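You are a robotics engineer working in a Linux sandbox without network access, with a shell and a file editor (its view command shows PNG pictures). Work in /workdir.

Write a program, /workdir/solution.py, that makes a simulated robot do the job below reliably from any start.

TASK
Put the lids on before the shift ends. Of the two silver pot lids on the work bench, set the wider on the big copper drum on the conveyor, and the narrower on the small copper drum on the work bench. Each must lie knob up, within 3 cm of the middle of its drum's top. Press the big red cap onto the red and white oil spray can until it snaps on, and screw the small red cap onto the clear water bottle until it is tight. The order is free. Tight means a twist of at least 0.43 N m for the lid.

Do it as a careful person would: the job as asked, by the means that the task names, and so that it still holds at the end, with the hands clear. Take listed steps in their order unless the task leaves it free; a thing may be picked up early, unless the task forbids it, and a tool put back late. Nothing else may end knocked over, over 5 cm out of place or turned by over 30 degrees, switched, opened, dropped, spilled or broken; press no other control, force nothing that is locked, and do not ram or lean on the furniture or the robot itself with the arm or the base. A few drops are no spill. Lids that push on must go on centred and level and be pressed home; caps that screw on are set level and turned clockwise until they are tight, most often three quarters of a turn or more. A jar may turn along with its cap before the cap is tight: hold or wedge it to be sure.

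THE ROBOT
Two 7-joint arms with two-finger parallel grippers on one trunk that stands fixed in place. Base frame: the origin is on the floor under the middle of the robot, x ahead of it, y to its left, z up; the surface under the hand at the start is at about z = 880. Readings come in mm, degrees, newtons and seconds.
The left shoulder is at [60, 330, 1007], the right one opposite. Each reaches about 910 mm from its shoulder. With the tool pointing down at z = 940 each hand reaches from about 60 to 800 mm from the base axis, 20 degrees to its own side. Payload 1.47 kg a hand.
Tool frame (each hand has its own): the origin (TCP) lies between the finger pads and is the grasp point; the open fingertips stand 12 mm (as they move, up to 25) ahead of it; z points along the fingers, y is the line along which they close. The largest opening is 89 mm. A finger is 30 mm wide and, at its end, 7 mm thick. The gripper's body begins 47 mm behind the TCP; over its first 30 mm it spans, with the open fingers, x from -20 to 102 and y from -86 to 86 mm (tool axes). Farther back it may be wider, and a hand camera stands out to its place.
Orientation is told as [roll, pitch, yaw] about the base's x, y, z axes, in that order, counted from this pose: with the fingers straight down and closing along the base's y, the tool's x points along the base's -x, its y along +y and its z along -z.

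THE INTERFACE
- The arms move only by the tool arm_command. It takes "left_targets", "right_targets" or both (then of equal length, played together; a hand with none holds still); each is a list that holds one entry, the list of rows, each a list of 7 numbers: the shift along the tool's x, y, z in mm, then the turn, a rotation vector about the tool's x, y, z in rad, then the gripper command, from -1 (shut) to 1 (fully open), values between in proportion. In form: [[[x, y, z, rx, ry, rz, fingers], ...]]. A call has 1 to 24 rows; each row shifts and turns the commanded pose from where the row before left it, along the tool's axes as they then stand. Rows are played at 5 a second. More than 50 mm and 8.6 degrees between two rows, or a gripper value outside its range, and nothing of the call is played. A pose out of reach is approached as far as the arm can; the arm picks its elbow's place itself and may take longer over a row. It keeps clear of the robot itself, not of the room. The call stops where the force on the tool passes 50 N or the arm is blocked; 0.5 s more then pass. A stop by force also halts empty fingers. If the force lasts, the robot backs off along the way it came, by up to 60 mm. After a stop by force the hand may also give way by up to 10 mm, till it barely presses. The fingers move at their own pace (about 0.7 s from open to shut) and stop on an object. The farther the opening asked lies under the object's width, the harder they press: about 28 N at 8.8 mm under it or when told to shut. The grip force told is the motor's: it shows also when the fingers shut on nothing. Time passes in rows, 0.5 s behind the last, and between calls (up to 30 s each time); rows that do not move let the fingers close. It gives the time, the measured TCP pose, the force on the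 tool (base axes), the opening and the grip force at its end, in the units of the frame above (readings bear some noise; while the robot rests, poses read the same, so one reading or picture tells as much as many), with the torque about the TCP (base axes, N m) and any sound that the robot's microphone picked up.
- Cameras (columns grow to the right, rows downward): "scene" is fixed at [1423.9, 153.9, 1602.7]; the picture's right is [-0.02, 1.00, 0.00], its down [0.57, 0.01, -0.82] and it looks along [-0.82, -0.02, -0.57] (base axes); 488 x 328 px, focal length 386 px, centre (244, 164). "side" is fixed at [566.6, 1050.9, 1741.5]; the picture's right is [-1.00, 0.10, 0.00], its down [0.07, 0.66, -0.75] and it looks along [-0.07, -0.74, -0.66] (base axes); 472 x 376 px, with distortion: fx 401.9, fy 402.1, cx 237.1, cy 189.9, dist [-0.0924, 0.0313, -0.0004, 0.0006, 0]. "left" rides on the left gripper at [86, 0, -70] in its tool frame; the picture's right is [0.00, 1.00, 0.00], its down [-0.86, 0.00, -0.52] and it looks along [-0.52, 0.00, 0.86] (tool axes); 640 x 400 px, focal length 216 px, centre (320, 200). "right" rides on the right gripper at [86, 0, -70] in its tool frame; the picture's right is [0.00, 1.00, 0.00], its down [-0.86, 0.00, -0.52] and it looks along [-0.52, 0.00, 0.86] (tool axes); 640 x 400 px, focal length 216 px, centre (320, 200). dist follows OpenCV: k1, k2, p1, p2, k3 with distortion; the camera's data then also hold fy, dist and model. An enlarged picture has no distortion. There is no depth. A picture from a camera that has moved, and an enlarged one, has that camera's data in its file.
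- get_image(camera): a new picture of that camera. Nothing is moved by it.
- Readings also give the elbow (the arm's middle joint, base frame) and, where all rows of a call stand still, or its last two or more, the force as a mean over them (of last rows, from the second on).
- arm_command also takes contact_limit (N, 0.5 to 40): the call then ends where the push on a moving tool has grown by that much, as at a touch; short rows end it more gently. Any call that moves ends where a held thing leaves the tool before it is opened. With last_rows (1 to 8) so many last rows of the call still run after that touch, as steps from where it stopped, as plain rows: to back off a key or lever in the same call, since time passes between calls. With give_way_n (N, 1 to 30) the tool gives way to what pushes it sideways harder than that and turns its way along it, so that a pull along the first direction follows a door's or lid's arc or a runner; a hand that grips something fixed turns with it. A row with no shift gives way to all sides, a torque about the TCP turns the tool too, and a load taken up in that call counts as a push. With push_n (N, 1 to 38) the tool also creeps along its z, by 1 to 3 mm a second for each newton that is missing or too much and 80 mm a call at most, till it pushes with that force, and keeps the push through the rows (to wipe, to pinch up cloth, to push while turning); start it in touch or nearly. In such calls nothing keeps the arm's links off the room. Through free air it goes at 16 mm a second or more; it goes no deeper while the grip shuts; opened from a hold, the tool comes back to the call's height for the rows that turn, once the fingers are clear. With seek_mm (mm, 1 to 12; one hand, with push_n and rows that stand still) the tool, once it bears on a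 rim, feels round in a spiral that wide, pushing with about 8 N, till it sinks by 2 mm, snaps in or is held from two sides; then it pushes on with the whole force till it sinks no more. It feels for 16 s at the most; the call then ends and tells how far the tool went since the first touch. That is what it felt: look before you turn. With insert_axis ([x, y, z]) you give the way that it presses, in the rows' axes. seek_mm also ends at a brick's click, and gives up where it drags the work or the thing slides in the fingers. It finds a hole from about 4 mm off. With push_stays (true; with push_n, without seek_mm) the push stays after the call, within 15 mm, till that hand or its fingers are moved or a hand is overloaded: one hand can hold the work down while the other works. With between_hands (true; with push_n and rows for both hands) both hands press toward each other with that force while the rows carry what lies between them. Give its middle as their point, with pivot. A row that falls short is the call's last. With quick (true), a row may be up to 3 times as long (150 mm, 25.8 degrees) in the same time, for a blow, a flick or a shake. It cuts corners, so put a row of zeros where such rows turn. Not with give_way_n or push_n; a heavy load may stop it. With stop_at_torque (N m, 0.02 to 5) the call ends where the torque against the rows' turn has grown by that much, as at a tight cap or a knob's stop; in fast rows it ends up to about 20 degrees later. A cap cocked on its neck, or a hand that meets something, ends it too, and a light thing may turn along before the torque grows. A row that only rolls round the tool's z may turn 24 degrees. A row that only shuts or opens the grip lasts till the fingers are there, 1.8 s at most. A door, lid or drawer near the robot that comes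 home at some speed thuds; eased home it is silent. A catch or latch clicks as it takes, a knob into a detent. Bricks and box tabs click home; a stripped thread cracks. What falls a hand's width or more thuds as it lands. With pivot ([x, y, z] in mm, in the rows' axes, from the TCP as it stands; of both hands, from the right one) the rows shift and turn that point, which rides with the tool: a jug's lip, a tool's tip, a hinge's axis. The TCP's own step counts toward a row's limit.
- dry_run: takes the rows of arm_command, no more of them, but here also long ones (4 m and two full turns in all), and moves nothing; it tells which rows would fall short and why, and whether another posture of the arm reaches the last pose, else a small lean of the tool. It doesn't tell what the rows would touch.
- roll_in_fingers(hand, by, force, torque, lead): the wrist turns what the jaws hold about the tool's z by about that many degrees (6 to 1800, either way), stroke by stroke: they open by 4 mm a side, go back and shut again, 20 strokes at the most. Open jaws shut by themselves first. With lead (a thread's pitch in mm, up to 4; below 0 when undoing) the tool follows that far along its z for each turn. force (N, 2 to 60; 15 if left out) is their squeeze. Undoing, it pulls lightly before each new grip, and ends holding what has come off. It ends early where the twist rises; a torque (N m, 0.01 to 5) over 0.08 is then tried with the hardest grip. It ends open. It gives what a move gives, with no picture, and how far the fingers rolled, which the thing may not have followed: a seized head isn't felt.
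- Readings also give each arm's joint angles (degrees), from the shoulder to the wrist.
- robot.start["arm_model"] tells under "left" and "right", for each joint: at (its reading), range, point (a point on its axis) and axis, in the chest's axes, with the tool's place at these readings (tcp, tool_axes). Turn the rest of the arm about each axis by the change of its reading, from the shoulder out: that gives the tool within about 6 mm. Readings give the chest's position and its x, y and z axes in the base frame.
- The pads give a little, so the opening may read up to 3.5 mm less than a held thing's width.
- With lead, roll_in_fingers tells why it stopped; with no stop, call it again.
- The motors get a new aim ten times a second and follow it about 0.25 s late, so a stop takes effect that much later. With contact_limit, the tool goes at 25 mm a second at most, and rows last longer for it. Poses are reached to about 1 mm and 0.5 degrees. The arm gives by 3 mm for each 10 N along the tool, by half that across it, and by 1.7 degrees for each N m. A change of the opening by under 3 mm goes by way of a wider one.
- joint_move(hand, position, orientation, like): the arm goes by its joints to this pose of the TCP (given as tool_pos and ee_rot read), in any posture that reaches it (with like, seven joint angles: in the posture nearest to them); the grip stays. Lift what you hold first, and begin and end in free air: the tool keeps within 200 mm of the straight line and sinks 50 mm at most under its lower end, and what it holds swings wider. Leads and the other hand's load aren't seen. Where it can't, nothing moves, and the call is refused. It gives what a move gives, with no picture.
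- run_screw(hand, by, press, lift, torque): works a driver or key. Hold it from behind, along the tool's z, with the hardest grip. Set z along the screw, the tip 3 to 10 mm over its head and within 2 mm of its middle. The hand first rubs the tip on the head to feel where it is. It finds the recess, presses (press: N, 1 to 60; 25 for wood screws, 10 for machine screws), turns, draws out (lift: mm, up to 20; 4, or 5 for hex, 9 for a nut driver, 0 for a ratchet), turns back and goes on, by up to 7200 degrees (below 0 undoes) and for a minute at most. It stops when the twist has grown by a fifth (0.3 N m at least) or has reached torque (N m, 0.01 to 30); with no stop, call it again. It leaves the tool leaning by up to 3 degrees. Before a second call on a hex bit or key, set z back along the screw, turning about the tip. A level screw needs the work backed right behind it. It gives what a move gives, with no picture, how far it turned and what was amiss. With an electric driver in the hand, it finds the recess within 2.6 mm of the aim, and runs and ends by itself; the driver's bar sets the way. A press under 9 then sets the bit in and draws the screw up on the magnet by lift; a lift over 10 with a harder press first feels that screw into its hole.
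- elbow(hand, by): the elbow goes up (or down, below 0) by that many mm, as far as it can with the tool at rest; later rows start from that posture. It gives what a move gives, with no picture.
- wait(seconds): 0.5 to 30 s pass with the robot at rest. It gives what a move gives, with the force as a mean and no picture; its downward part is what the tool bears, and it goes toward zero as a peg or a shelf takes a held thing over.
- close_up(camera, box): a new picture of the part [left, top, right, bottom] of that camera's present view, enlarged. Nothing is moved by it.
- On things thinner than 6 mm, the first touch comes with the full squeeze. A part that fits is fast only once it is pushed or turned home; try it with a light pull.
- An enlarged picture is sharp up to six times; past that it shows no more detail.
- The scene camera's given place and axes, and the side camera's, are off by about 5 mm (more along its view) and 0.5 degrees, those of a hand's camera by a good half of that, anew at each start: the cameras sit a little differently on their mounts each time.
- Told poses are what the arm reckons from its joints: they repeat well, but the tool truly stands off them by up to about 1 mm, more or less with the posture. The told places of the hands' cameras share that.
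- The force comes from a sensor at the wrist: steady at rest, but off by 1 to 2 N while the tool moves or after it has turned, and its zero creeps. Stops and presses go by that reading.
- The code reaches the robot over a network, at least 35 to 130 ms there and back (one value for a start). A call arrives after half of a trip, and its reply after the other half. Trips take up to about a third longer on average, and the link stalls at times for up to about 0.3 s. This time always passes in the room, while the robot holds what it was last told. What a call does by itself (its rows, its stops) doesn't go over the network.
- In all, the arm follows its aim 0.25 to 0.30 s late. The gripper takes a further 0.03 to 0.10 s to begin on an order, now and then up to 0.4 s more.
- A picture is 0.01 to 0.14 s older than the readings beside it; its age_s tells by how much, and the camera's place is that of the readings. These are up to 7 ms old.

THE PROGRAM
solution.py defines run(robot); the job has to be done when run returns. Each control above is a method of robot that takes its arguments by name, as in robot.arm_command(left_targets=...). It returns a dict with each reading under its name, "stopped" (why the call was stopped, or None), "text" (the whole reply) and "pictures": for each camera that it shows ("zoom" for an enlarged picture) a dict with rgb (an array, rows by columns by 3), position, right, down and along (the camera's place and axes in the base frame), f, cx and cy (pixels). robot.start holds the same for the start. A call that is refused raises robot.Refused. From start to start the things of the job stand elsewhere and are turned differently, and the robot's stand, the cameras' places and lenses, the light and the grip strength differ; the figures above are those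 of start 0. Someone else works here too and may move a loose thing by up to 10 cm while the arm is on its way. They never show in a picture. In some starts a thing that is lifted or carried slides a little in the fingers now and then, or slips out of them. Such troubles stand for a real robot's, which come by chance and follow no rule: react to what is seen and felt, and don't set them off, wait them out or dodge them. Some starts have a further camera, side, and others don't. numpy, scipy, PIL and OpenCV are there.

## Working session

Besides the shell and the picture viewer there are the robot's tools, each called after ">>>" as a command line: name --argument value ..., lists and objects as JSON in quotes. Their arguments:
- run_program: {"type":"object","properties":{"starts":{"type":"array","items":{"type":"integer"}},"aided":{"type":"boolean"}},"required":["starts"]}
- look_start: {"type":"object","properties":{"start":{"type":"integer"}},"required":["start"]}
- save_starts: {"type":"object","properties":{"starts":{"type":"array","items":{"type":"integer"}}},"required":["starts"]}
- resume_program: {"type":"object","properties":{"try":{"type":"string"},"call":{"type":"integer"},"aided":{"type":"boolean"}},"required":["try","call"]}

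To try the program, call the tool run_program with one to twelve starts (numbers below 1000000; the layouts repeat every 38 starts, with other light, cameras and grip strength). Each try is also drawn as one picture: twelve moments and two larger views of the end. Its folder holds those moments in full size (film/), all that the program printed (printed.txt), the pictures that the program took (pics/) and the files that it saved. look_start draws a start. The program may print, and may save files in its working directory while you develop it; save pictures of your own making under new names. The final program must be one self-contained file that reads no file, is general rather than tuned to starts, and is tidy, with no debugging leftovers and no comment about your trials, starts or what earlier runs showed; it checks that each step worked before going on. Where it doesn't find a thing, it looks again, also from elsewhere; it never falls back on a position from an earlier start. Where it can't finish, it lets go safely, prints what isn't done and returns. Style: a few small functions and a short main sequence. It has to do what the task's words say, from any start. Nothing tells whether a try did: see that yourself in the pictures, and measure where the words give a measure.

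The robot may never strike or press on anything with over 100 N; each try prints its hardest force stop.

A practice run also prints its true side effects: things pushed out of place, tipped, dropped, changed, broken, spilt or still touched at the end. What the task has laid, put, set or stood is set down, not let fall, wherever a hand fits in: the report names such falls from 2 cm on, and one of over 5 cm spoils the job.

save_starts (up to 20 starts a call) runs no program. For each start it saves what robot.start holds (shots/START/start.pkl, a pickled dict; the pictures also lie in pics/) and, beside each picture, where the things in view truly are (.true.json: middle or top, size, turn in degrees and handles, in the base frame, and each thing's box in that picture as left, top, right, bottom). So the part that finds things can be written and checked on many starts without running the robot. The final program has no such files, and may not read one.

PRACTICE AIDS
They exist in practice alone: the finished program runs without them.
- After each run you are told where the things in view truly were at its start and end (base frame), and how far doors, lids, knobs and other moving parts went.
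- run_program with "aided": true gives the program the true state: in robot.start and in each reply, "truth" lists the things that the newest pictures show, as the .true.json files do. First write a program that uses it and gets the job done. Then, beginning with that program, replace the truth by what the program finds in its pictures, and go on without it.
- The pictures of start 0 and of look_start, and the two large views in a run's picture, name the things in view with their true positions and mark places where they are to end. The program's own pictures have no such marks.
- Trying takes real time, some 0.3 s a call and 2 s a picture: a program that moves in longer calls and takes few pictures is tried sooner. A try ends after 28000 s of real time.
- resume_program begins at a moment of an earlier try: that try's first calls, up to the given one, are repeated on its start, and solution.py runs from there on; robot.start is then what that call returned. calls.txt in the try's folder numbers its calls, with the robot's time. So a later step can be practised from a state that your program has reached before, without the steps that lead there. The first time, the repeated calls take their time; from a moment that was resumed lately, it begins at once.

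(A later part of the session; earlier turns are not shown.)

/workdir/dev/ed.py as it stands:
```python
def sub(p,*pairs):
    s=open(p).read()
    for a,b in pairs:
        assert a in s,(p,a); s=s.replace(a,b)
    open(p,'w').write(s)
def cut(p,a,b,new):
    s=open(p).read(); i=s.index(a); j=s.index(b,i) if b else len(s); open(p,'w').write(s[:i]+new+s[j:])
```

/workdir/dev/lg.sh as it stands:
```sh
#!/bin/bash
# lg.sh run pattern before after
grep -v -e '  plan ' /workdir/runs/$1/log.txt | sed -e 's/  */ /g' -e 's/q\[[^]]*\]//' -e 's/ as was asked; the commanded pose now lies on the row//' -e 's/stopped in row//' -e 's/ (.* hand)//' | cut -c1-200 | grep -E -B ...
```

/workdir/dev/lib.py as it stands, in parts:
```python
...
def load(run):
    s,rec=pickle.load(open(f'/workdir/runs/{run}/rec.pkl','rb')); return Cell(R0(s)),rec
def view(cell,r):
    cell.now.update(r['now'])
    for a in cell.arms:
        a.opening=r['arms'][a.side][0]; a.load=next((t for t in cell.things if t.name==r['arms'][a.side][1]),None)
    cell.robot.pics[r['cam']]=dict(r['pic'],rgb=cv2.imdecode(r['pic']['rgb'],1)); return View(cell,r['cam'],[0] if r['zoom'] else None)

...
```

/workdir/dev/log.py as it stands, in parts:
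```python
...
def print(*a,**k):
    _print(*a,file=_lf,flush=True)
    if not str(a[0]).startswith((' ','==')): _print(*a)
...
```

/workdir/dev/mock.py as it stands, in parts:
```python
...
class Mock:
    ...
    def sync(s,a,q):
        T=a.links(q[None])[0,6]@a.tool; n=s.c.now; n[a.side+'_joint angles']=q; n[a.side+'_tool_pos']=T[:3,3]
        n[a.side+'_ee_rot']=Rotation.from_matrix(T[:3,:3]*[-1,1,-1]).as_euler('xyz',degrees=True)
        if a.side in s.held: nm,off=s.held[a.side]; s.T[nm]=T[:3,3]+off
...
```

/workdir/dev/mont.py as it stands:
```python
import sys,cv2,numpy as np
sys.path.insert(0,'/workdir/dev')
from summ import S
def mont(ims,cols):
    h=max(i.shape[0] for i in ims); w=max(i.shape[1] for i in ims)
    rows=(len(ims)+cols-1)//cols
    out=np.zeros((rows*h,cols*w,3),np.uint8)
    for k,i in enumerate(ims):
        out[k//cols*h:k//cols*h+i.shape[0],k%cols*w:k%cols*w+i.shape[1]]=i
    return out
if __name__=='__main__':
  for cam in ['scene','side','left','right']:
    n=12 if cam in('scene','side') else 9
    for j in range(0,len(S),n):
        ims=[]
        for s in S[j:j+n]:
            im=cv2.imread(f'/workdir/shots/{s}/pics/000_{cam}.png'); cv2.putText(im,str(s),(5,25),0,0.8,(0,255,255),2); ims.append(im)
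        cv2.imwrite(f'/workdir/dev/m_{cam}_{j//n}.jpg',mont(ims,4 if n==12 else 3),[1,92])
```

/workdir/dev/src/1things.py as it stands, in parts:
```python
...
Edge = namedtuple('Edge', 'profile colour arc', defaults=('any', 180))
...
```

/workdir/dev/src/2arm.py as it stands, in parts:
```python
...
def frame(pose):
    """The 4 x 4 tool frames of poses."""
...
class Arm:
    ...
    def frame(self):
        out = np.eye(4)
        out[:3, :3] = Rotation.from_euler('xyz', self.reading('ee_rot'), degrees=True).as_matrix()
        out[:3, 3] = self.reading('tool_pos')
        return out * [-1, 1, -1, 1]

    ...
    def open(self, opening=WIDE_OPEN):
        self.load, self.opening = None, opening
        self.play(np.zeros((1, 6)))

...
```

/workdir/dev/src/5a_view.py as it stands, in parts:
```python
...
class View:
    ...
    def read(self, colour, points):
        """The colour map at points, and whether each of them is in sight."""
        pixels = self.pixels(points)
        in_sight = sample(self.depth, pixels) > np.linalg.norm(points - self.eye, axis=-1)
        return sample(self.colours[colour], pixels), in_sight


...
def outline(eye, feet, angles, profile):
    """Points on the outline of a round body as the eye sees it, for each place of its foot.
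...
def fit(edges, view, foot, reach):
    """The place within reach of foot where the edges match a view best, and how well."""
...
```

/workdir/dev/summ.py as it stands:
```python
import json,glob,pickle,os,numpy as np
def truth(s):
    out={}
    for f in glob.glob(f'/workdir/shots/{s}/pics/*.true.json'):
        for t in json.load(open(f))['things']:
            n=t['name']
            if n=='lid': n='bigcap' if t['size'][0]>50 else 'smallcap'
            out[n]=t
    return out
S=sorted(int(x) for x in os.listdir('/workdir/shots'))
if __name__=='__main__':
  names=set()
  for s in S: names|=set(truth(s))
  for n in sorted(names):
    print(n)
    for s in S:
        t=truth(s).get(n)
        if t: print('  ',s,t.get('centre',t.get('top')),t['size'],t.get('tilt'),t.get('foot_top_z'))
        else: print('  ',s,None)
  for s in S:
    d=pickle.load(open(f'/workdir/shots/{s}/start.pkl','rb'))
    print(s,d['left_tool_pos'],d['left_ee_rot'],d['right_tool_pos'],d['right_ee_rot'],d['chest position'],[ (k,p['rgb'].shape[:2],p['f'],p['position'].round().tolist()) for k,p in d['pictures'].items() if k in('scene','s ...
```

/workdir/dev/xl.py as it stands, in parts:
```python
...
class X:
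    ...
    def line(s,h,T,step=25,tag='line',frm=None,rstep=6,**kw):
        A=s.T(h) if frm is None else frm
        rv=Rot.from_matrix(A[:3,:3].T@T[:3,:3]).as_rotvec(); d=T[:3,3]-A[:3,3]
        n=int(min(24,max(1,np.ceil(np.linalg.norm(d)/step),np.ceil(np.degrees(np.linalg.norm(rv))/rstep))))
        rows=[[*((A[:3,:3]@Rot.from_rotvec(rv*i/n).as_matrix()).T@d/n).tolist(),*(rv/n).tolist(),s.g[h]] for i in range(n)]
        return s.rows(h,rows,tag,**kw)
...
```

>>> run_program --starts '[84,90,91,92,93,94,95,96,97,98,99,100]' --aided true

```text
start 84: the program ran to its end; ended at 560 s after 410 calls; force stops 0; side effects: none; picture: runs/018_start84/film.png
truly, at the start (base frame, mm): metal lid middle [535.0, 24.0, 911.0], turned 49.0 degrees; second copper drum top top [868.0, -107.0, 1024.0], turned 87.0 degrees; small pot lid middle [320.0, 246.0, 911.0], turned 93.0 degrees; drum small top top [542.0, 295.0, 1000.0], turned -33.0 degrees; penetrating oil can middle [211.0, 51.0, 961.0], turned -77.0 degrees; rinse water bottle middle [176.0, -343.0, 1003.0], turned -77.0 degrees; lid middle [330.0, -70.0, 903.0], turned -90.0 degrees; small copper drum middle [542.0, 295.0, 940.0], turned 7.0 degrees; lid middle [550.0, -180.0, 891.0], turned -90.0 degrees
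truly, at the end (base frame, mm): metal lid middle [535.0, 24.0, 911.0], turned 49.0 degrees; second copper drum top top [868.0, -107.0, 1024.0], turned 87.0 degrees; small pot lid middle [320.0, 246.0, 911.0], turned 93.0 degrees; drum small top top [542.0, 295.0, 1000.0], turned -33.0 degrees; penetrating oil can middle [211.0, 53.0, 961.0], turned -77.0 degrees; rinse water bottle middle [176.0, -343.0, 1003.0], turned -77.0 degrees; small copper drum middle [542.0, 295.0, 940.0], turned 7.0 degrees; sanding block middle [520.0, 520.0, 895.0], turned -10.0 degrees; bolt middle [438.0, 600.0, 889.0], turned -90.0 degrees
Looking again, as there is no clear way for the hand.
Looking again, as there is no clear way for the hand.
Looking again, as there is no clear way for the hand.
Looking again, as there is no clear way for the hand.
Looking again, as there is no clear way for the hand.
Looking again, as there is no clear way for the hand.
Looking again, as there is no clear way for the hand.
Looking again, as there is no clear way for the hand.
Looking again, as there is no clear way for the hand.
Looking again, as there is no clear way for the hand.
Looking again, as there is no clear way for the hand.
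Looking again, as there is no clear way for the hand.
Looking again, as there is no clear way for the hand.
Looking again, as there is no clear way for the hand.
Looking again, as there is no clear way for the hand.
Looking again, as there is no clear way for the hand.
Looking again, as there is no clear way for the hand.
Looking again, as there is no clear way for the hand.
Looking again, as there is no clear way for the hand.
Looking again, as there is no clear way for the hand.
Looking again, as there is no clear way for the hand.
Looking again, as there is no clear way for the hand.
Looking again, as there is no clear way for the hand.
Looking again, as there is no clear way for the hand.
Looking again, as there is no clear way for the hand.
Not done: screw the small cap onto the bottle.
Not done: lay the wide lid on the big drum.
Not done: lay the narrow lid on the small drum.
real 745

start 90: the program ran to its end; ended at 346 s after 271 calls; force stops 0; side effects: none; picture: runs/018_start90/film.png
truly, at the start (base frame, mm): metal lid middle [596.0, -18.0, 911.0], turned -52.0 degrees; second copper drum top top [899.0, -67.0, 1024.0], turned 67.0 degrees; small pot lid middle [364.0, 169.0, 911.0], turned -58.0 degrees; drum small top top [610.0, 300.0, 1000.0], turned -130.0 degrees; penetrating oil can middle [284.0, 6.0, 961.0], turned -8.0 degrees; rinse water bottle middle [265.0, -98.0, 1001.0], turned -159.0 degrees; lid middle [380.0, -70.0, 903.0], turned -90.0 degrees; small copper drum middle [610.0, 300.0, 940.0], turned -90.0 degrees
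truly, at the end (base frame, mm): metal lid middle [905.0, -74.0, 1055.0], turned 14.0 degrees; second copper drum top top [899.0, -67.0, 1024.0], turned 67.0 degrees; small pot lid middle [614.0, 305.0, 1031.0], turned -93.0 degrees; drum small top top [610.0, 300.0, 1000.0], turned -130.0 degrees; penetrating oil can middle [283.0, 7.0, 961.0], turned -8.0 degrees; rinse water bottle middle [264.0, -98.0, 1001.0], turned -160.0 degrees; lid middle [264.0, -98.0, 1115.0], turned 90.0 degrees; small copper drum middle [610.0, 300.0, 940.0], turned -90.0 degrees; sanding block middle [570.0, 520.0, 895.0], turned -10.0 degrees; bolt middle [488.0, 600.0, 889.0], turned -90.0 degrees
real 486

start 91: the program ran to its end; ended at 397 s after 321 calls; force stops 0; side effects: none; picture: runs/018_start91/film.png
truly, at the start (base frame, mm): metal lid middle [547.0, -11.0, 911.0], turned 175.0 degrees; second copper drum top top [883.0, -109.0, 1024.0], turned -97.0 degrees; small pot lid middle [248.0, 263.0, 911.0], turned 45.0 degrees; drum small top top [510.0, 216.0, 1000.0], turned -124.0 degrees; penetrating oil can middle [343.0, 43.0, 961.0], turned 85.0 degrees; rinse water bottle middle [231.0, -212.0, 1001.0], turned 107.0 degrees; small copper drum middle [510.0, 216.0, 940.0], turned -84.0 degrees; lid middle [330.0, -120.0, 903.0], turned -90.0 degrees
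truly, at the end (base frame, mm): metal lid middle [884.0, -110.0, 1055.0], turned 67.0 degrees; second copper drum top top [883.0, -109.0, 1024.0], turned -97.0 degrees; small pot lid middle [511.0, 211.0, 1031.0], turned -74.0 degrees; drum small top top [510.0, 216.0, 1000.0], turned -124.0 degrees; penetrating oil can middle [341.0, 41.0, 961.0], turned 85.0 degrees; rinse water bottle middle [228.0, -213.0, 1001.0], turned 105.0 degrees; lid middle [228.0, -213.0, 1115.0], turned -12.0 degrees; small copper drum middle [510.0, 216.0, 940.0], turned -84.0 degrees; sanding block middle [520.0, 470.0, 895.0], turned -10.0 degrees; bolt middle [438.0, 550.0, 889.0], turned -90.0 degrees
real 579

start 92: the program ran to its end; ended at 323 s after 223 calls; force stops 0; side effects: none; picture: runs/018_start92/film.png
truly, at the start (base frame, mm): metal lid middle [557.0, 10.0, 911.0], turned -80.0 degrees; second copper drum top top [877.0, 107.0, 1024.0], turned 97.0 degrees; small pot lid middle [340.0, 358.0, 911.0], turned -49.0 degrees; drum small top top [560.0, 350.0, 1000.0], turned -130.0 degrees; penetrating oil can middle [240.0, 135.0, 961.0], turned -152.0 degrees; rinse water bottle middle [258.0, -166.0, 1001.0], turned -146.0 degrees; lid middle [330.0, -20.0, 903.0], turned -90.0 degrees; small copper drum middle [560.0, 350.0, 940.0], turned -90.0 degrees; lid middle [550.0, -130.0, 891.0], turned -90.0 degrees
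truly, at the end (base frame, mm): metal lid middle [868.0, 110.0, 1055.0], turned -103.0 degrees; second copper drum top top [877.0, 107.0, 1024.0], turned 97.0 degrees; small pot lid middle [558.0, 356.0, 1031.0], turned -138.0 degrees; drum small top top [560.0, 350.0, 1000.0], turned -130.0 degrees; penetrating oil can middle [239.0, 135.0, 961.0], turned -152.0 degrees; rinse water bottle middle [256.0, -165.0, 1001.0], turned -145.0 degrees; lid middle [256.0, -165.0, 1116.0], turned 7.0 degrees; small copper drum middle [560.0, 350.0, 940.0], turned -90.0 degrees; lid middle [239.0, 135.0, 1033.0], turned -115.0 degrees; sanding block middle [520.0, 570.0, 895.0], turned -10.0 degrees
real 451

start 93: the program ran to its end; ended at 550 s after 506 calls; force stops 0; side effects: none; picture: runs/018_start93/film.png
truly, at the start (base frame, mm): metal lid middle [568.0, -146.0, 911.0], turned -107.0 degrees; second copper drum top top [923.0, -182.0, 1024.0], turned -168.0 degrees; small pot lid middle [295.0, 234.0, 911.0], turned 27.0 degrees; drum small top top [560.0, 150.0, 1000.0], turned -130.0 degrees; penetrating oil can middle [291.0, 35.0, 961.0], turned 8.0 degrees; rinse water bottle middle [233.0, -236.0, 1001.0], turned -157.0 degrees; bolt middle [438.0, 450.0, 889.0], turned -90.0 degrees; sanding block middle [520.0, 370.0, 895.0], turned -10.0 degrees; bolt middle [438.0, 540.0, 889.0], turned -83.0 degrees; polish tin middle [515.0, 520.0, 893.0], turned -80.0 degrees; nut middle [595.0, 330.0, 884.0], turned -70.0 degrees; nut middle [595.0, 295.0, 884.0], turned -90.0 degrees; small copper drum middle [560.0, 150.0, 940.0], turned -90.0 degrees; lid middle [330.0, -220.0, 903.0], turned -90.0 degrees; hand brush middle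 [650.0, 470.0, 919.0], turned -87.0 degrees; ink pad middle [393.0, 725.0, 888.0], turned 0.0 degrees
truly, at the end (base frame, mm): metal lid middle [925.0, -173.0, 1055.0], turned -46.0 degrees; second copper drum top top [923.0, -182.0, 1024.0], turned -168.0 degrees; small pot lid middle [564.0, 153.0, 1031.0], turned 34.0 degrees; drum small top top [560.0, 150.0, 1000.0], turned -130.0 degrees; penetrating oil can middle [289.0, 38.0, 961.0], turned 8.0 degrees; rinse water bottle middle [232.0, -239.0, 1001.0], turned -157.0 degrees; lid middle [232.0, -239.0, 1115.0], turned -1.0 degrees; bolt middle [438.0, 450.0, 889.0], turned -90.0 degrees; bolt middle [438.0, 540.0, 889.0], turned -83.0 degrees; sanding block middle [520.0, 370.0, 895.0], turned -10.0 degrees; polish tin middle [515.0, 520.0, 893.0], turned -80.0 degrees; hand brush middle [650.0, 470.0, 919.0], turned -87.0 degrees
truly, parts that move: degreaser bottle trigger turns from 0 (shut) to 20 (open) degrees: -0 at the start, -0 to -0 on the way, -0 at the end
Looking again, as the small cap does not slip onto the bottle.
real 799

start 94: the program ran to its end; ended at 436 s after 351 calls; force stops 0; side effects: none; picture: runs/018_start94/film.png
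truly, at the start (base frame, mm): metal lid middle [529.0, -20.0, 911.0], turned -127.0 degrees; second copper drum top top [896.0, -82.0, 1024.0], turned 177.0 degrees; small pot lid middle [275.0, 380.0, 911.0], turned -165.0 degrees; drum small top top [510.0, 248.0, 1000.0], turned -43.0 degrees; penetrating oil can middle [427.0, -239.0, 961.0], turned 13.0 degrees; rinse water bottle middle [228.0, -333.0, 1001.0], turned 10.0 degrees; small copper drum middle [510.0, 248.0, 940.0], turned -3.0 degrees; lid middle [330.0, -120.0, 903.0], turned -90.0 degrees
truly, at the end (base frame, mm): metal lid middle [898.0, -85.0, 1055.0], turned 145.0 degrees; second copper drum top top [896.0, -82.0, 1024.0], turned 177.0 degrees; small pot lid middle [511.0, 247.0, 1031.0], turned -142.0 degrees; drum small top top [510.0, 248.0, 1000.0], turned -43.0 degrees; penetrating oil can middle [425.0, -240.0, 961.0], turned 10.0 degrees; rinse water bottle middle [225.0, -334.0, 1001.0], turned 10.0 degrees; lid middle [225.0, -334.0, 1116.0], turned -30.0 degrees; lid middle [425.0, -240.0, 1033.0], turned -23.0 degrees; small copper drum middle [510.0, 248.0, 940.0], turned -3.0 degrees; sanding block middle [520.0, 470.0, 895.0], turned -10.0 degrees; bolt middle [438.0, 550.0, 889.0], turned -90.0 degrees
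Looking again, as the fingers have no proper hold on the narrow lid.
real 613

start 95: the program ran to its end; ended at 308 s after 232 calls; force stops 0; side effects: none; picture: runs/018_start95/film.png
truly, at the start (base frame, mm): metal lid middle [555.0, 129.0, 911.0], turned -46.0 degrees; second copper drum top top [915.0, 59.0, 1024.0], turned 159.0 degrees; small pot lid middle [339.0, 408.0, 911.0], turned -77.0 degrees; drum small top top [560.0, 450.0, 1000.0], turned -130.0 degrees; penetrating oil can middle [237.0, 208.0, 961.0], turned -171.0 degrees; rinse water bottle middle [303.0, -87.0, 1001.0], turned 167.0 degrees; lid middle [330.0, 80.0, 903.0], turned -90.0 degrees; lid middle [550.0, -30.0, 891.0], turned -90.0 degrees
truly, at the end (base frame, mm): metal lid middle [903.0, 61.0, 1055.0], turned -52.0 degrees; second copper drum top top [915.0, 59.0, 1024.0], turned 159.0 degrees; small pot lid middle [558.0, 451.0, 1031.0], turned -50.0 degrees; drum small top top [560.0, 450.0, 1000.0], turned -130.0 degrees; penetrating oil can middle [237.0, 210.0, 961.0], turned -170.0 degrees; rinse water bottle middle [299.0, -88.0, 1001.0], turned 167.0 degrees; lid middle [237.0, 210.0, 1033.0], turned 130.0 degrees; small copper drum middle [560.0, 450.0, 940.0], turned -90.0 degrees; lid middle [299.0, -88.0, 1116.0], turned 1.0 degrees
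real 462

start 96: the program ran to its end; ended at 436 s after 365 calls; force stops 0; side effects: none; picture: runs/018_start96/film.png
truly, at the start (base frame, mm): metal lid middle [550.0, 17.0, 911.0], turned -78.0 degrees; second copper drum top top [882.0, -129.0, 1024.0], turned 156.0 degrees; small pot lid middle [354.0, 301.0, 911.0], turned -177.0 degrees; drum small top top [560.0, 300.0, 1000.0], turned -130.0 degrees; penetrating oil can middle [321.0, 64.0, 961.0], turned -54.0 degrees; rinse water bottle middle [402.0, -322.0, 1001.0], turned -52.0 degrees; lid middle [330.0, -70.0, 903.0], turned -90.0 degrees; lid middle [550.0, -180.0, 891.0], turned -90.0 degrees; small copper drum middle [560.0, 300.0, 940.0], turned -90.0 degrees
truly, at the end (base frame, mm): metal lid middle [879.0, -135.0, 1055.0], turned -100.0 degrees; second copper drum top top [882.0, -129.0, 1024.0], turned 156.0 degrees; small pot lid middle [564.0, 297.0, 1031.0], turned 65.0 degrees; drum small top top [560.0, 300.0, 1000.0], turned -130.0 degrees; penetrating oil can middle [322.0, 64.0, 961.0], turned -54.0 degrees; rinse water bottle middle [398.0, -322.0, 1001.0], turned -57.0 degrees; lid middle [398.0, -322.0, 1116.0], turned -15.0 degrees; small copper drum middle [560.0, 300.0, 940.0], turned -90.0 degrees; sanding block middle [520.0, 520.0, 895.0], turned -10.0 degrees; bolt middle [438.0, 600.0, 889.0], turned -90.0 degrees; lid middle [322.0, 64.0, 1033.0], turned 13.0 degrees
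real 637

start 97: the program ran to its end; ended at 315 s after 238 calls; force stops 0; side effects: none; picture: runs/018_start97/film.png
truly, at the start (base frame, mm): metal lid middle [605.0, -57.0, 911.0], turned 87.0 degrees; second copper drum top top [890.0, -253.0, 1024.0], turned 1.0 degrees; small pot lid middle [299.0, 85.0, 911.0], turned -71.0 degrees; drum small top top [586.0, 170.0, 1000.0], turned 54.0 degrees; penetrating oil can middle [304.0, -65.0, 961.0], turned -78.0 degrees; rinse water bottle middle [414.0, -347.0, 1001.0], turned -29.0 degrees; small copper drum middle [586.0, 170.0, 940.0], turned 94.0 degrees; lid middle [380.0, -170.0, 903.0], turned -90.0 degrees
truly, at the end (base frame, mm): metal lid middle [890.0, -249.0, 1055.0], turned -14.0 degrees; second copper drum top top [890.0, -253.0, 1024.0], turned 1.0 degrees; small pot lid middle [584.0, 173.0, 1031.0], turned 63.0 degrees; drum small top top [586.0, 170.0, 1000.0], turned 54.0 degrees; penetrating oil can middle [302.0, -63.0, 961.0], turned -77.0 degrees; rinse water bottle middle [418.0, -348.0, 1001.0], turned -27.0 degrees; lid middle [418.0, -348.0, 1116.0], turned 28.0 degrees; bolt middle [488.0, 500.0, 889.0], turned -90.0 degrees; sanding block middle [570.0, 420.0, 895.0], turned -10.0 degrees; bolt middle [488.0, 590.0, 889.0], turned -83.0 degrees; lid middle [302.0, -63.0, 1033.0], turned 28.0 degrees
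real 440

start 98: the program ran to its end; ended at 348 s after 239 calls; force stops 0; side effects: none; picture: runs/018_start98/film.png
truly, at the start (base frame, mm): metal lid middle [544.0, 160.0, 911.0], turned 6.0 degrees; second copper drum top top [935.0, 156.0, 1024.0], turned 53.0 degrees; small pot lid middle [318.0, 367.0, 911.0], turned 133.0 degrees; drum small top top [562.0, 474.0, 1000.0], turned -50.0 degrees; penetrating oil can middle [270.0, 139.0, 961.0], turned 118.0 degrees; rinse water bottle middle [366.0, -16.0, 1001.0], turned 98.0 degrees; lid middle [380.0, 130.0, 903.0], turned -90.0 degrees; lid middle [600.0, 20.0, 891.0], turned -90.0 degrees
truly, at the end (base frame, mm): metal lid middle [928.0, 155.0, 1055.0], turned 114.0 degrees; second copper drum top top [935.0, 156.0, 1024.0], turned 53.0 degrees; small pot lid middle [564.0, 476.0, 1031.0], turned 103.0 degrees; drum small top top [562.0, 474.0, 1000.0], turned -50.0 degrees; penetrating oil can middle [269.0, 141.0, 961.0], turned 118.0 degrees; rinse water bottle middle [363.0, -14.0, 1001.0], turned 97.0 degrees; small copper drum middle [562.0, 474.0, 940.0], turned -10.0 degrees; lid middle [269.0, 141.0, 1033.0], turned -146.0 degrees; lid middle [363.0, -14.0, 1116.0], turned 90.0 degrees
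Looking again, as there is no free spot for the bottle.
real 452

start 99: the program ran to its end; ended at 299 s after 225 calls; force stops 0; side effects: none; picture: runs/018_start99/film.png
truly, at the start (base frame, mm): metal lid middle [606.0, -195.0, 911.0], turned 90.0 degrees; second copper drum top top [910.0, -252.0, 1024.0], turned -63.0 degrees; small pot lid middle [342.0, 196.0, 911.0], turned -12.0 degrees; drum small top top [610.0, 100.0, 1000.0], turned -130.0 degrees; penetrating oil can middle [461.0, -125.0, 961.0], turned 82.0 degrees; rinse water bottle middle [332.0, -526.0, 1001.0], turned 129.0 degrees; small copper drum middle [610.0, 100.0, 940.0], turned -90.0 degrees; nut middle [645.0, 245.0, 884.0], turned -90.0 degrees
truly, at the end (base frame, mm): metal lid middle [904.0, -256.0, 1055.0], turned 12.0 degrees; second copper drum top top [910.0, -252.0, 1024.0], turned -63.0 degrees; small pot lid middle [609.0, 101.0, 1031.0], turned -24.0 degrees; drum small top top [610.0, 100.0, 1000.0], turned -130.0 degrees; penetrating oil can middle [461.0, -128.0, 961.0], turned 82.0 degrees; rinse water bottle middle [331.0, -527.0, 1001.0], turned 132.0 degrees; lid middle [331.0, -527.0, 1115.0], turned -13.0 degrees; lid middle [461.0, -128.0, 1033.0], turned -13.0 degrees; bolt middle [488.0, 400.0, 889.0], turned -90.0 degrees; bolt middle [488.0, 490.0, 889.0], turned -83.0 degrees; polish tin middle [565.0, 470.0, 893.0], turned -80.0 degrees; sanding block middle [570.0, 320.0, 895.0], turned -10.0 degrees
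real 414

start 100: the program ran to its end; ended at 356 s after 284 calls; force stops 0; side effects: none; picture: runs/018_start100/film.png
truly, at the start (base frame, mm): metal lid middle [610.0, -87.0, 911.0], turned -1.0 degrees; second copper drum top top [937.0, -161.0, 1024.0], turned 130.0 degrees; small pot lid middle [320.0, 217.0, 911.0], turned 175.0 degrees; drum small top top [593.0, 186.0, 1000.0], turned -27.0 degrees; penetrating oil can middle [343.0, -214.0, 961.0], turned -128.0 degrees; rinse water bottle middle [425.0, -364.0, 1001.0], turned -97.0 degrees; small copper drum middle [593.0, 186.0, 940.0], turned 13.0 degrees; lid middle [380.0, -120.0, 903.0], turned -90.0 degrees; lid middle [600.0, -230.0, 891.0], turned -90.0 degrees
truly, at the end (base frame, mm): metal lid middle [926.0, -162.0, 1055.0], turned 43.0 degrees; second copper drum top top [937.0, -161.0, 1024.0], turned 130.0 degrees; small pot lid middle [592.0, 185.0, 1031.0], turned 177.0 degrees; drum small top top [593.0, 186.0, 1000.0], turned -27.0 degrees; penetrating oil can middle [341.0, -213.0, 961.0], turned -128.0 degrees; rinse water bottle middle [424.0, -362.0, 1001.0], turned -99.0 degrees; lid middle [424.0, -362.0, 1116.0], turned -18.0 degrees; lid middle [341.0, -213.0, 1033.0], turned -149.0 degrees; bolt middle [488.0, 550.0, 889.0], turned -90.0 degrees; sanding block middle [570.0, 470.0, 895.0], turned -10.0 degrees; small copper drum middle [593.0, 186.0, 940.0], turned 13.0 degrees
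real 509
```

```bash
cd /workdir/dev; python3 st.py 018; ./lg.sh 018_start94 'no proper hold' 7 0
```

```text
018_start100 looks1 smallx1 p90 -0.2 0.2; roll256; >bot; >bot
018_start84 looks1 noside; #87 !e is no clear way for the hand.; #112 !e is no clear way for the hand.; #136 !e is no clear way for the hand.; #143 !e is no clear way for the hand.; #150 !e is no clear way for the hand.; #174 !e is no clear way for the hand.; #181 !e is no clear way for the hand.; #188 !e is no clear way for the hand.; #212 !e is no clear way for the hand.; #219 !e is no clear way for the hand.; #226 !e is no clear way for the hand.; #250 !e is no clear way for the hand.; #257 !e is no clear way for the hand.; #264 !e is no clear way for the hand.; #288 !e is no clear way for the hand.; #295 !e is no clear way for the hand.; #302 !e is no clear way for the hand.; #326 !e is no clear way for the hand.; #333 !e is no clear way for the hand.; #340 !e is no clear way for the hand.; #364 !e is no clear way for the hand.; #371 !e is no clear way for the hand.; #378 !e is no clear way for the hand.; #402 !e is no clear way for the hand.; #409 !e is no clear way for the hand.
018_start90 looks1 noside; smallx10 p90 1.3 -0.7; roll241
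018_start91 looks1 smallx7 p90 -0.1 -0.1; roll253; >bot; #269 the left upper arm leant on something, up to 11 N; >bot
018_start92 looks1 noside; smallx1 p90 0.5 0.3; roll254; #184  shifted narrow lid [340. 358. 880.] [354.0, 400.0, 911.0] tilt 0; #184  shifted narrow lid [354. 400. 880.] [361.0, 419.0, 911.0] tilt 0; #184 MOVED narrow lid [18.6 54.6 0. ]
018_start93 looks2 noside; #274 !small cap does not slip onto the bottl; smallx31 p90 -0.8 0.5; roll232; >bot; >bot
018_start94 looks2 >spr; smallx1 p90 -0.3 0.5; >spr; roll224; #257 !fingers have no proper hold on the nar; #266  shifted narrow lid [275. 380. 880.] [316.0, 327.0, 911.0] tilt 0; #277 MOVED narrow lid [ 35.8 -51.8 0. ]; >spr
018_start95 looks1 smallx1 p90 -0.3 -0.4; roll250
018_start96 looks1 noside; smallx24 p90 -1.4 1.5; roll265; #322  shifted narrow lid [354. 301. 880.] [323.0, 280.0, 911.0] tilt 0; #322  shifted narrow lid [315. 275. 880.] [298.0, 264.0, 911.0] tilt 0; #322 MOVED narrow lid [-42.8 -30. 0. ]; #327  shifted narrow lid [298. 264. 880.] [281.0, 253.0, 911.0] tilt 0; #327 MOVED narrow lid [-30. -17.5 0. ]
018_start97 looks1 smallx2 p90 -0.7 -0.2; roll256
018_start98 looks2 noside; smallx1 p90 -0.1 0.; roll221; #144 !e is no free spot for the bottle.; #200  shifted narrow lid [318. 367. 880.] [336.0, 408.0, 911.0] tilt 0; #200 MOVED narrow lid [20.1 44.7 0. ]
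018_start99 looks1 noside; smallx2 p90 -0.3 0.4; roll256
 survey @104 big drum:3 small drum:3 wide lid:0 narrow lid:5 bottle:2 spray can:0
 fit @105 left measure narrow lid score 0.56 raw err [-1.1 1.6 0.7] tilt 0
 measure narrow lid [276.8 380. 880. ] err [1.8 0. 0. ]
 #254 [323] arm l [ 276.2 380.5 1009.4 117.2 90.2] F[ 0.8 -0.1 0.3] Mz0.01 gap 88.8  
 #255 [324] arm l [277.2 379.3 985.8 117.2 90. ] F[0.7 0.2 0.3] Mz0.0 gap 88.8  
 #256 [327] arm l [276.8 380.2 935. 116.7 90. ] F[-0.1 0. 0.1] Mz0.0 gap 88.8  4 
 #257 [328] arm l [276.7 380.2 935. 116.7 90. ] F[-0.1 -0.1 0.1] Mz0.0 gap 0.0  
Looking again, as the fingers have no proper hold on the narrow lid.
```

```bash
cd /workdir/dev && cat > pk.py <<'E'
import sys,re,numpy as np,cv2
from mont import mont
ims=[]
for run in sys.argv[1].split(','):
    L=open(f'/workdir/runs/{run}/log.txt').read().splitlines(); P=[]
    for l in L:
        if m:=re.search(r'arm \w \[([^\]]*)\]',l): p=np.array(m[1].split(),float)
        if m:=re.search(r'in hand \[([^\]]*)\]',l): h=np.array(m[1].split(),float)
        if m:=re.search(r'fit @(\d+).*held.*tilt (\S+)',l): tilt=m[2]; at=m[1]
        if m:=re.search(r'peck small.*(HIT|miss) \[([^\]]*)\]',l): P.append((m[1],np.array(m[2].split(),float),p,h,tilt,at))
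        if P and ('HIT' in l or 'Looking' in l):
            im=np.full((260,260,3),255,np.uint8)
            for k in range(-4,5): cv2.line(im,(130+30*k,0),(130+30*k,260),(220-80*(k==0),)*3); cv2.line(im,(0,130+30*k),(260,130+30*k),(220-80*(k==0),)*3)
            for i,q in enumerate(P): cv2.putText(im,str(i),(int(125+30*q[1][0]),int(134-30*q[1][1])),0,.35,(0,150,0) if q[0]=='HIT' else (0,0,200),1+(q[0]=='HIT'))
            cv2.putText(im,run[4:],(2,12),0,.4,(0,0,0)); ims.append(im)
            print(run,'@',P[0][5],'tilt',''.join(q[4] for q in P),'z',[round(q[2][2]-1140) for q in P],'hx',[float(q[3][0]) for q in P][::2]); P=[]
cv2.imwrite('v.jpg',mont(ims,5))
E
python3 pk.py 018_start90,018_start91,018_start93,018_start96; ./lg.sh 018_start91 'leant' 0 0;  grep -B3 -A1 leant ../runs/018_start91/log.txt | sed -e 's/  */ /g' | cut -c1-130
```

```text
018_start90 @ 39 tilt 0101010010 z [9, 9, 9, 10, 9, 10, 10, 9, 9, -6] hx [3.5, 3.4, 3.7, 3.2, 3.6]
018_start91 @ 45 tilt 0000000 z [9, 9, 9, 10, 9, 10, -6] hx [-0.7, 0.7, -3.6, 0.5]
018_start93 @ 39 tilt 000000000000000000000000000000 z [9, 9, 9, 9, 9, 9, 9, 9, 9, 9, 9, 9, 9, 9, 9, 9, 9, 9, 9, 9, 9, 9, 9, 9, 9, 9, 9, 9, 9, 9] hx [-3.2, -4.5, -4.3, -6.5, -4.7, -5.8, -4.5, -5.9, -5.8, -2.9, -4.1, -3.1, -4.7, -3.4, -6.3]
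018_start93 @ 120 tilt 1 z [-8] hx [-3.7]
018_start96 @ 39 tilt 001111110000011111011000 z [8, 8, 8, 8, 8, 8, 8, 8, 8, 8, 8, 8, 8, 8, 8, 8, 8, 8, 8, 8, 8, 8, 8, -7] hx [-5.3, -6.7, -6.1, -5.2, -5.9, -5.0, -5.6, -6.2, -4.9, -5.2, -7.4, -5.2]
 #269 [344] arm l [ 29.3 339.9 1242.3 115.2 89.8] F[ 0.7 0. -2.5] Mz0.0 gap 40.0  ['the left upper arm leant on something, up to 11 N']
 #267 [340] arm l [250.3 262.3 984.9 115.5 90. ] F[ 0.1 0.3 -2.6] Mz0.0 gap 37.5 q[ 0 -61 13 157 12 84 121] 
 #268 [341] arm l [ 250. 261.6 1010. 115. 89.5] F[-0.1 0.1 -2.3] Mz0.0 gap 37.5 q[ 1 -59 12 152 10 87 122] 
 plan left ['small drum'] pitch 90.0 margin 12 (22, [])
 #269 [344] arm l [ 29.3 339.9 1242.3 115.2 89.8] F[ 0.7 0. -2.5] Mz0.0 gap 40.0 q[ 3 -67 -1 104 -2 143 117] ['the left upper arm 
 #270 [347] arm l [ 251. 263.8 1315.1 38.8 89.8] F[-0.4 -0.2 -3. ] Mz0.01 gap 39.7 q[ 38 -30 -8 81 -5 128 67] 
```

View /workdir/dev/v.jpg

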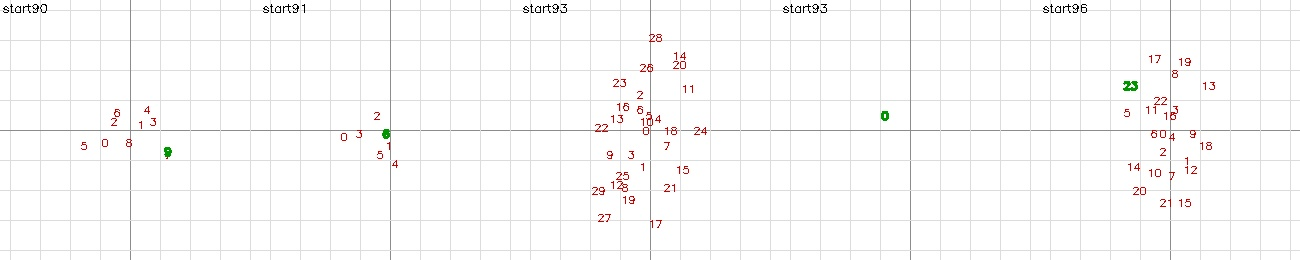

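```bash
cd /workdir/dev && cat > t24.py <<'E'
from lib import *
import re
ims=[]
for run in sorted(r for r in os.listdir('/workdir/runs') if r[:3] in sys.argv[1].split(',')):
    L=open(f'/workdir/runs/{run}/log.txt').read().splitlines(); zc=None; P=[]; Q=[]
    if sum('held small' in l for l in L)<3: continue
    c,rec=load(run)
    for l in L:
        if 'lay_lid' in l: break
        end='Looking' in l
        if (m:=re.search(r'arm \w \[([^\]]*)\].*gap 3[34].*\] 3 stopped',l)):
            p=np.array(m[1].split(),float); zc=p[2]; Q.append(p[:3]); end=zc<1139
        if end:
            if P:
                R=frame(np.r_[p[:4],90])[:3,:3]; P=np.array(P); E=(np.array(Q)-np.median(P,0))@R
                im=np.full((200,200,3),255,np.uint8)
                for k in range(-3,4): cv2.line(im,(100+25*k,0),(100+25*k,260),(220-80*(k==0),)*3); cv2.line(im,(0,100+25*k),(260,100+25*k),(220-80*(k==0),)*3)
                for e,q in zip(E,Q): cv2.circle(im,(int(100+25*e[0]),int(100-25*e[1])),3+(q[2]<1139),(0,170,0) if q[2]<1139 else (0,0,200),-1)
                cv2.putText(im,f'{run[9:]} sd{((P-P[0])@R).std(0)[:2].round(1)}',(2,12),0,.4,(0,0,0)); ims.append(im)
            P=[]; Q=[]; zc=None
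        if zc and (m:=re.search(r'fit @(\d+) (\w+) held small',l)):
            r=rec[int(m[1])]; v=view(c,r); tcp=np.array(r['now'][m[2]+'_tool_pos'])
            a,s1=fit([Edge([(17,0)],'red',55)],v,np.r_[r['fit'][2][:2],1123+tcp[2]-zc],[9,9,0])
            b,s2=fit([e._replace(arc=60) for e in c.bottle.edges],v,r['feet']['bottle'],[9,9,0])
            P.append((tcp+b-a)*[1,1,0])
cv2.imwrite('v.jpg',mont(ims,6))
E
sed -i 's/3+(q\[2\]<1139)/3+int(q[2]<1139)/' t24.py; OMP_NUM_THREADS=1 python3 t24.py 016,017,018
```

```text
(no output)
```

View /workdir/dev/v.jpg

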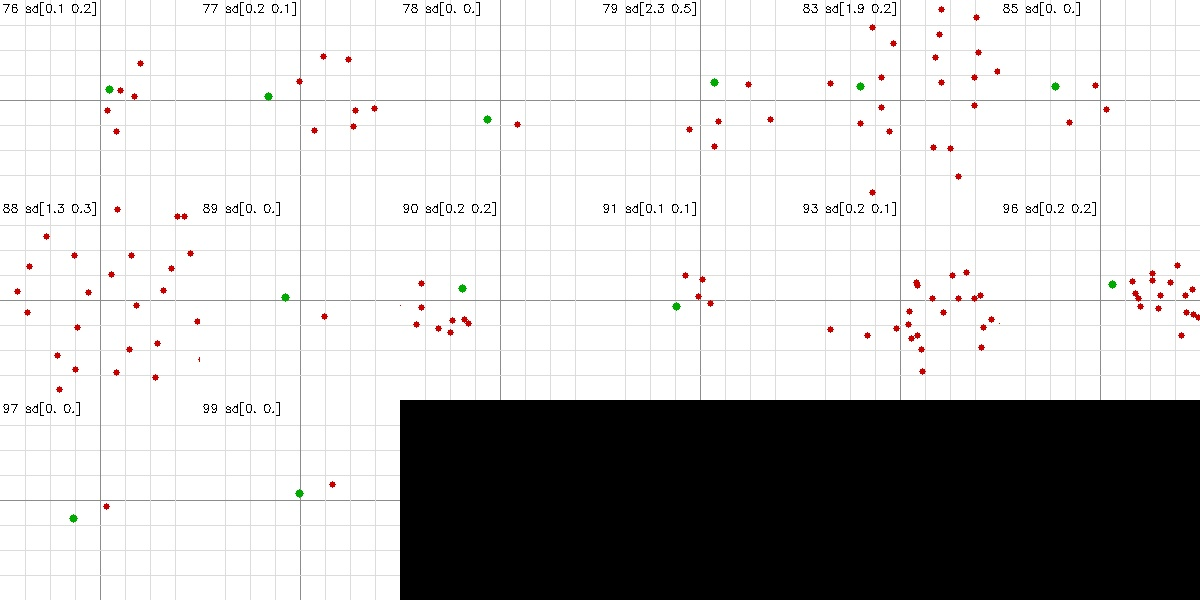

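```bash
cd /workdir/dev && cat > t26.py <<'E'
from lib import *
import re
H=[]
for run in sorted(r for r in os.listdir('/workdir/runs') if r[:3] in sys.argv[1].split(',')):
    L=open(f'/workdir/runs/{run}/log.txt').read().splitlines(); zc=None; P=[]
    if sum('held small' in l for l in L)<3: continue
    c,rec=load(run)
    for l in L:
        if 'lay_lid' in l: break
        end='Looking' in l
        if (m:=re.search(r'arm \w \[([^\]]*)\].*gap 3[34].*\] 3 stopped',l)):
            p=np.array(m[1].split(),float); zc=p[2]; end=zc<1139
        if end:
            if P:
                E=(p[:3]-np.array(P))@frame(np.r_[p[:4],90])[:3,:2]; M=np.median(E,0); print(run[9:],'hit' if zc<1139 else '   ',M.ravel().round(1),'maxdev',np.abs(E-M).max((0,2)).round(1),np.min(S,0).round(2))
                if zc<1139: H.append(M.ravel())
            P=[]; zc=None
        if zc and len(P)<9 and (m:=re.search(r'fit @(\d+) (\w+) held small',l)):
            if not P: S=[]
            r=rec[int(m[1])]; v=view(c,r); tcp=np.array(r['now'][m[2]+'_tool_pos']); z=1123+tcp[2]-zc
            f,_=fit(c.caps[c.bottle].edges,v,r['fit'][0],[18,18,14]); s=outline(v.eye,f[None],[0],[(17,0)])[0,0]-v.eye; a2=f+s*(z-f[2])/s[2]
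            a,s1=fit([Edge([(17,0)],'red',55)],v,a2,[4,4,0])
            b,s2=fit([e._replace(arc=60) for e in c.bottle.edges],v,r['feet']['bottle'],[9,9,0])
            b2,s3=fit(c.bottle.edges,v,r['feet']['bottle'],[12,12,0])
            P.append([tcp+b-a,tcp+b2-a,tcp+b2-a2]); S.append([s1,s2,s3])
print(np.mean(H,0),np.std(H,0))
E
OMP_NUM_THREADS=1 python3 t26.py 016,017,018
```

```text
76 hit [0.4 0.5 0.7 0.6 0.6 0.6] maxdev [0.2 0.3 0.3] [0.67 0.44 0.46]
77 hit [-1.3  0.2 -1.3  0.2 -1.2  0.3] maxdev [0.3 0.3 0.2] [0.66 0.5  0.52]
78 hit [-0.5 -0.8 -0.5 -0.6 -0.5 -0.7] maxdev [0. 0. 0.] [0.64 0.47 0.5 ]
79 hit [0.2 0.8 0.2 0.9 0.2 0.8] maxdev [0.4 0.3 0.3] [0.61 0.6  0.56]
83 hit [-1.5  0.5 -1.5  0.5 -1.4  0.3] maxdev [0.7 0.8 0.8] [0.59 0.49 0.51]
85 hit [-1.8  0.5 -1.8  0.5 -2.1  0.3] maxdev [0.2 0.1 0.2] [0.62 0.52 0.51]
88     [3.6 3.2 4.  3.5 4.2 3.7] maxdev [0.5 0.3 0.4] [0.6  0.43 0.45]
89 hit [-0.6  0.1 -0.5  0.1 -0.4 -0.2] maxdev [0. 0. 0.] [0.63 0.44 0.46]
90 hit [-1.5  0.5 -1.4  0.5 -1.6  0.5] maxdev [0.4 0.3 0.3] [0.67 0.51 0.53]
91 hit [-1.  -0.2 -1.  -0.2 -1.1 -0.3] maxdev [0.2 0.2 0.7] [0.64 0.52 0.55]
93     [5.4 0.6 5.4 0.6 5.7 0.5] maxdev [0.3 0.5 0.8] [0.6  0.44 0.43]
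96 hit [0.5 0.6 0.6 0.7 1.1 0.2] maxdev [0.5 0.4 0.5] [0.53 0.42 0.41]
97 hit [-1.1 -0.8 -1.1 -0.8 -1.1 -0.7] maxdev [0. 0. 0.] [0.68 0.52 0.54]
99 hit [0.  0.2 0.1 0.5 0.2 0.3] maxdev [0. 0. 0.] [0.58 0.42 0.41]
[-0.67  0.17 -0.62  0.23 -0.62  0.14] [0.76 0.51 0.83 0.5  0.93 0.47]
```

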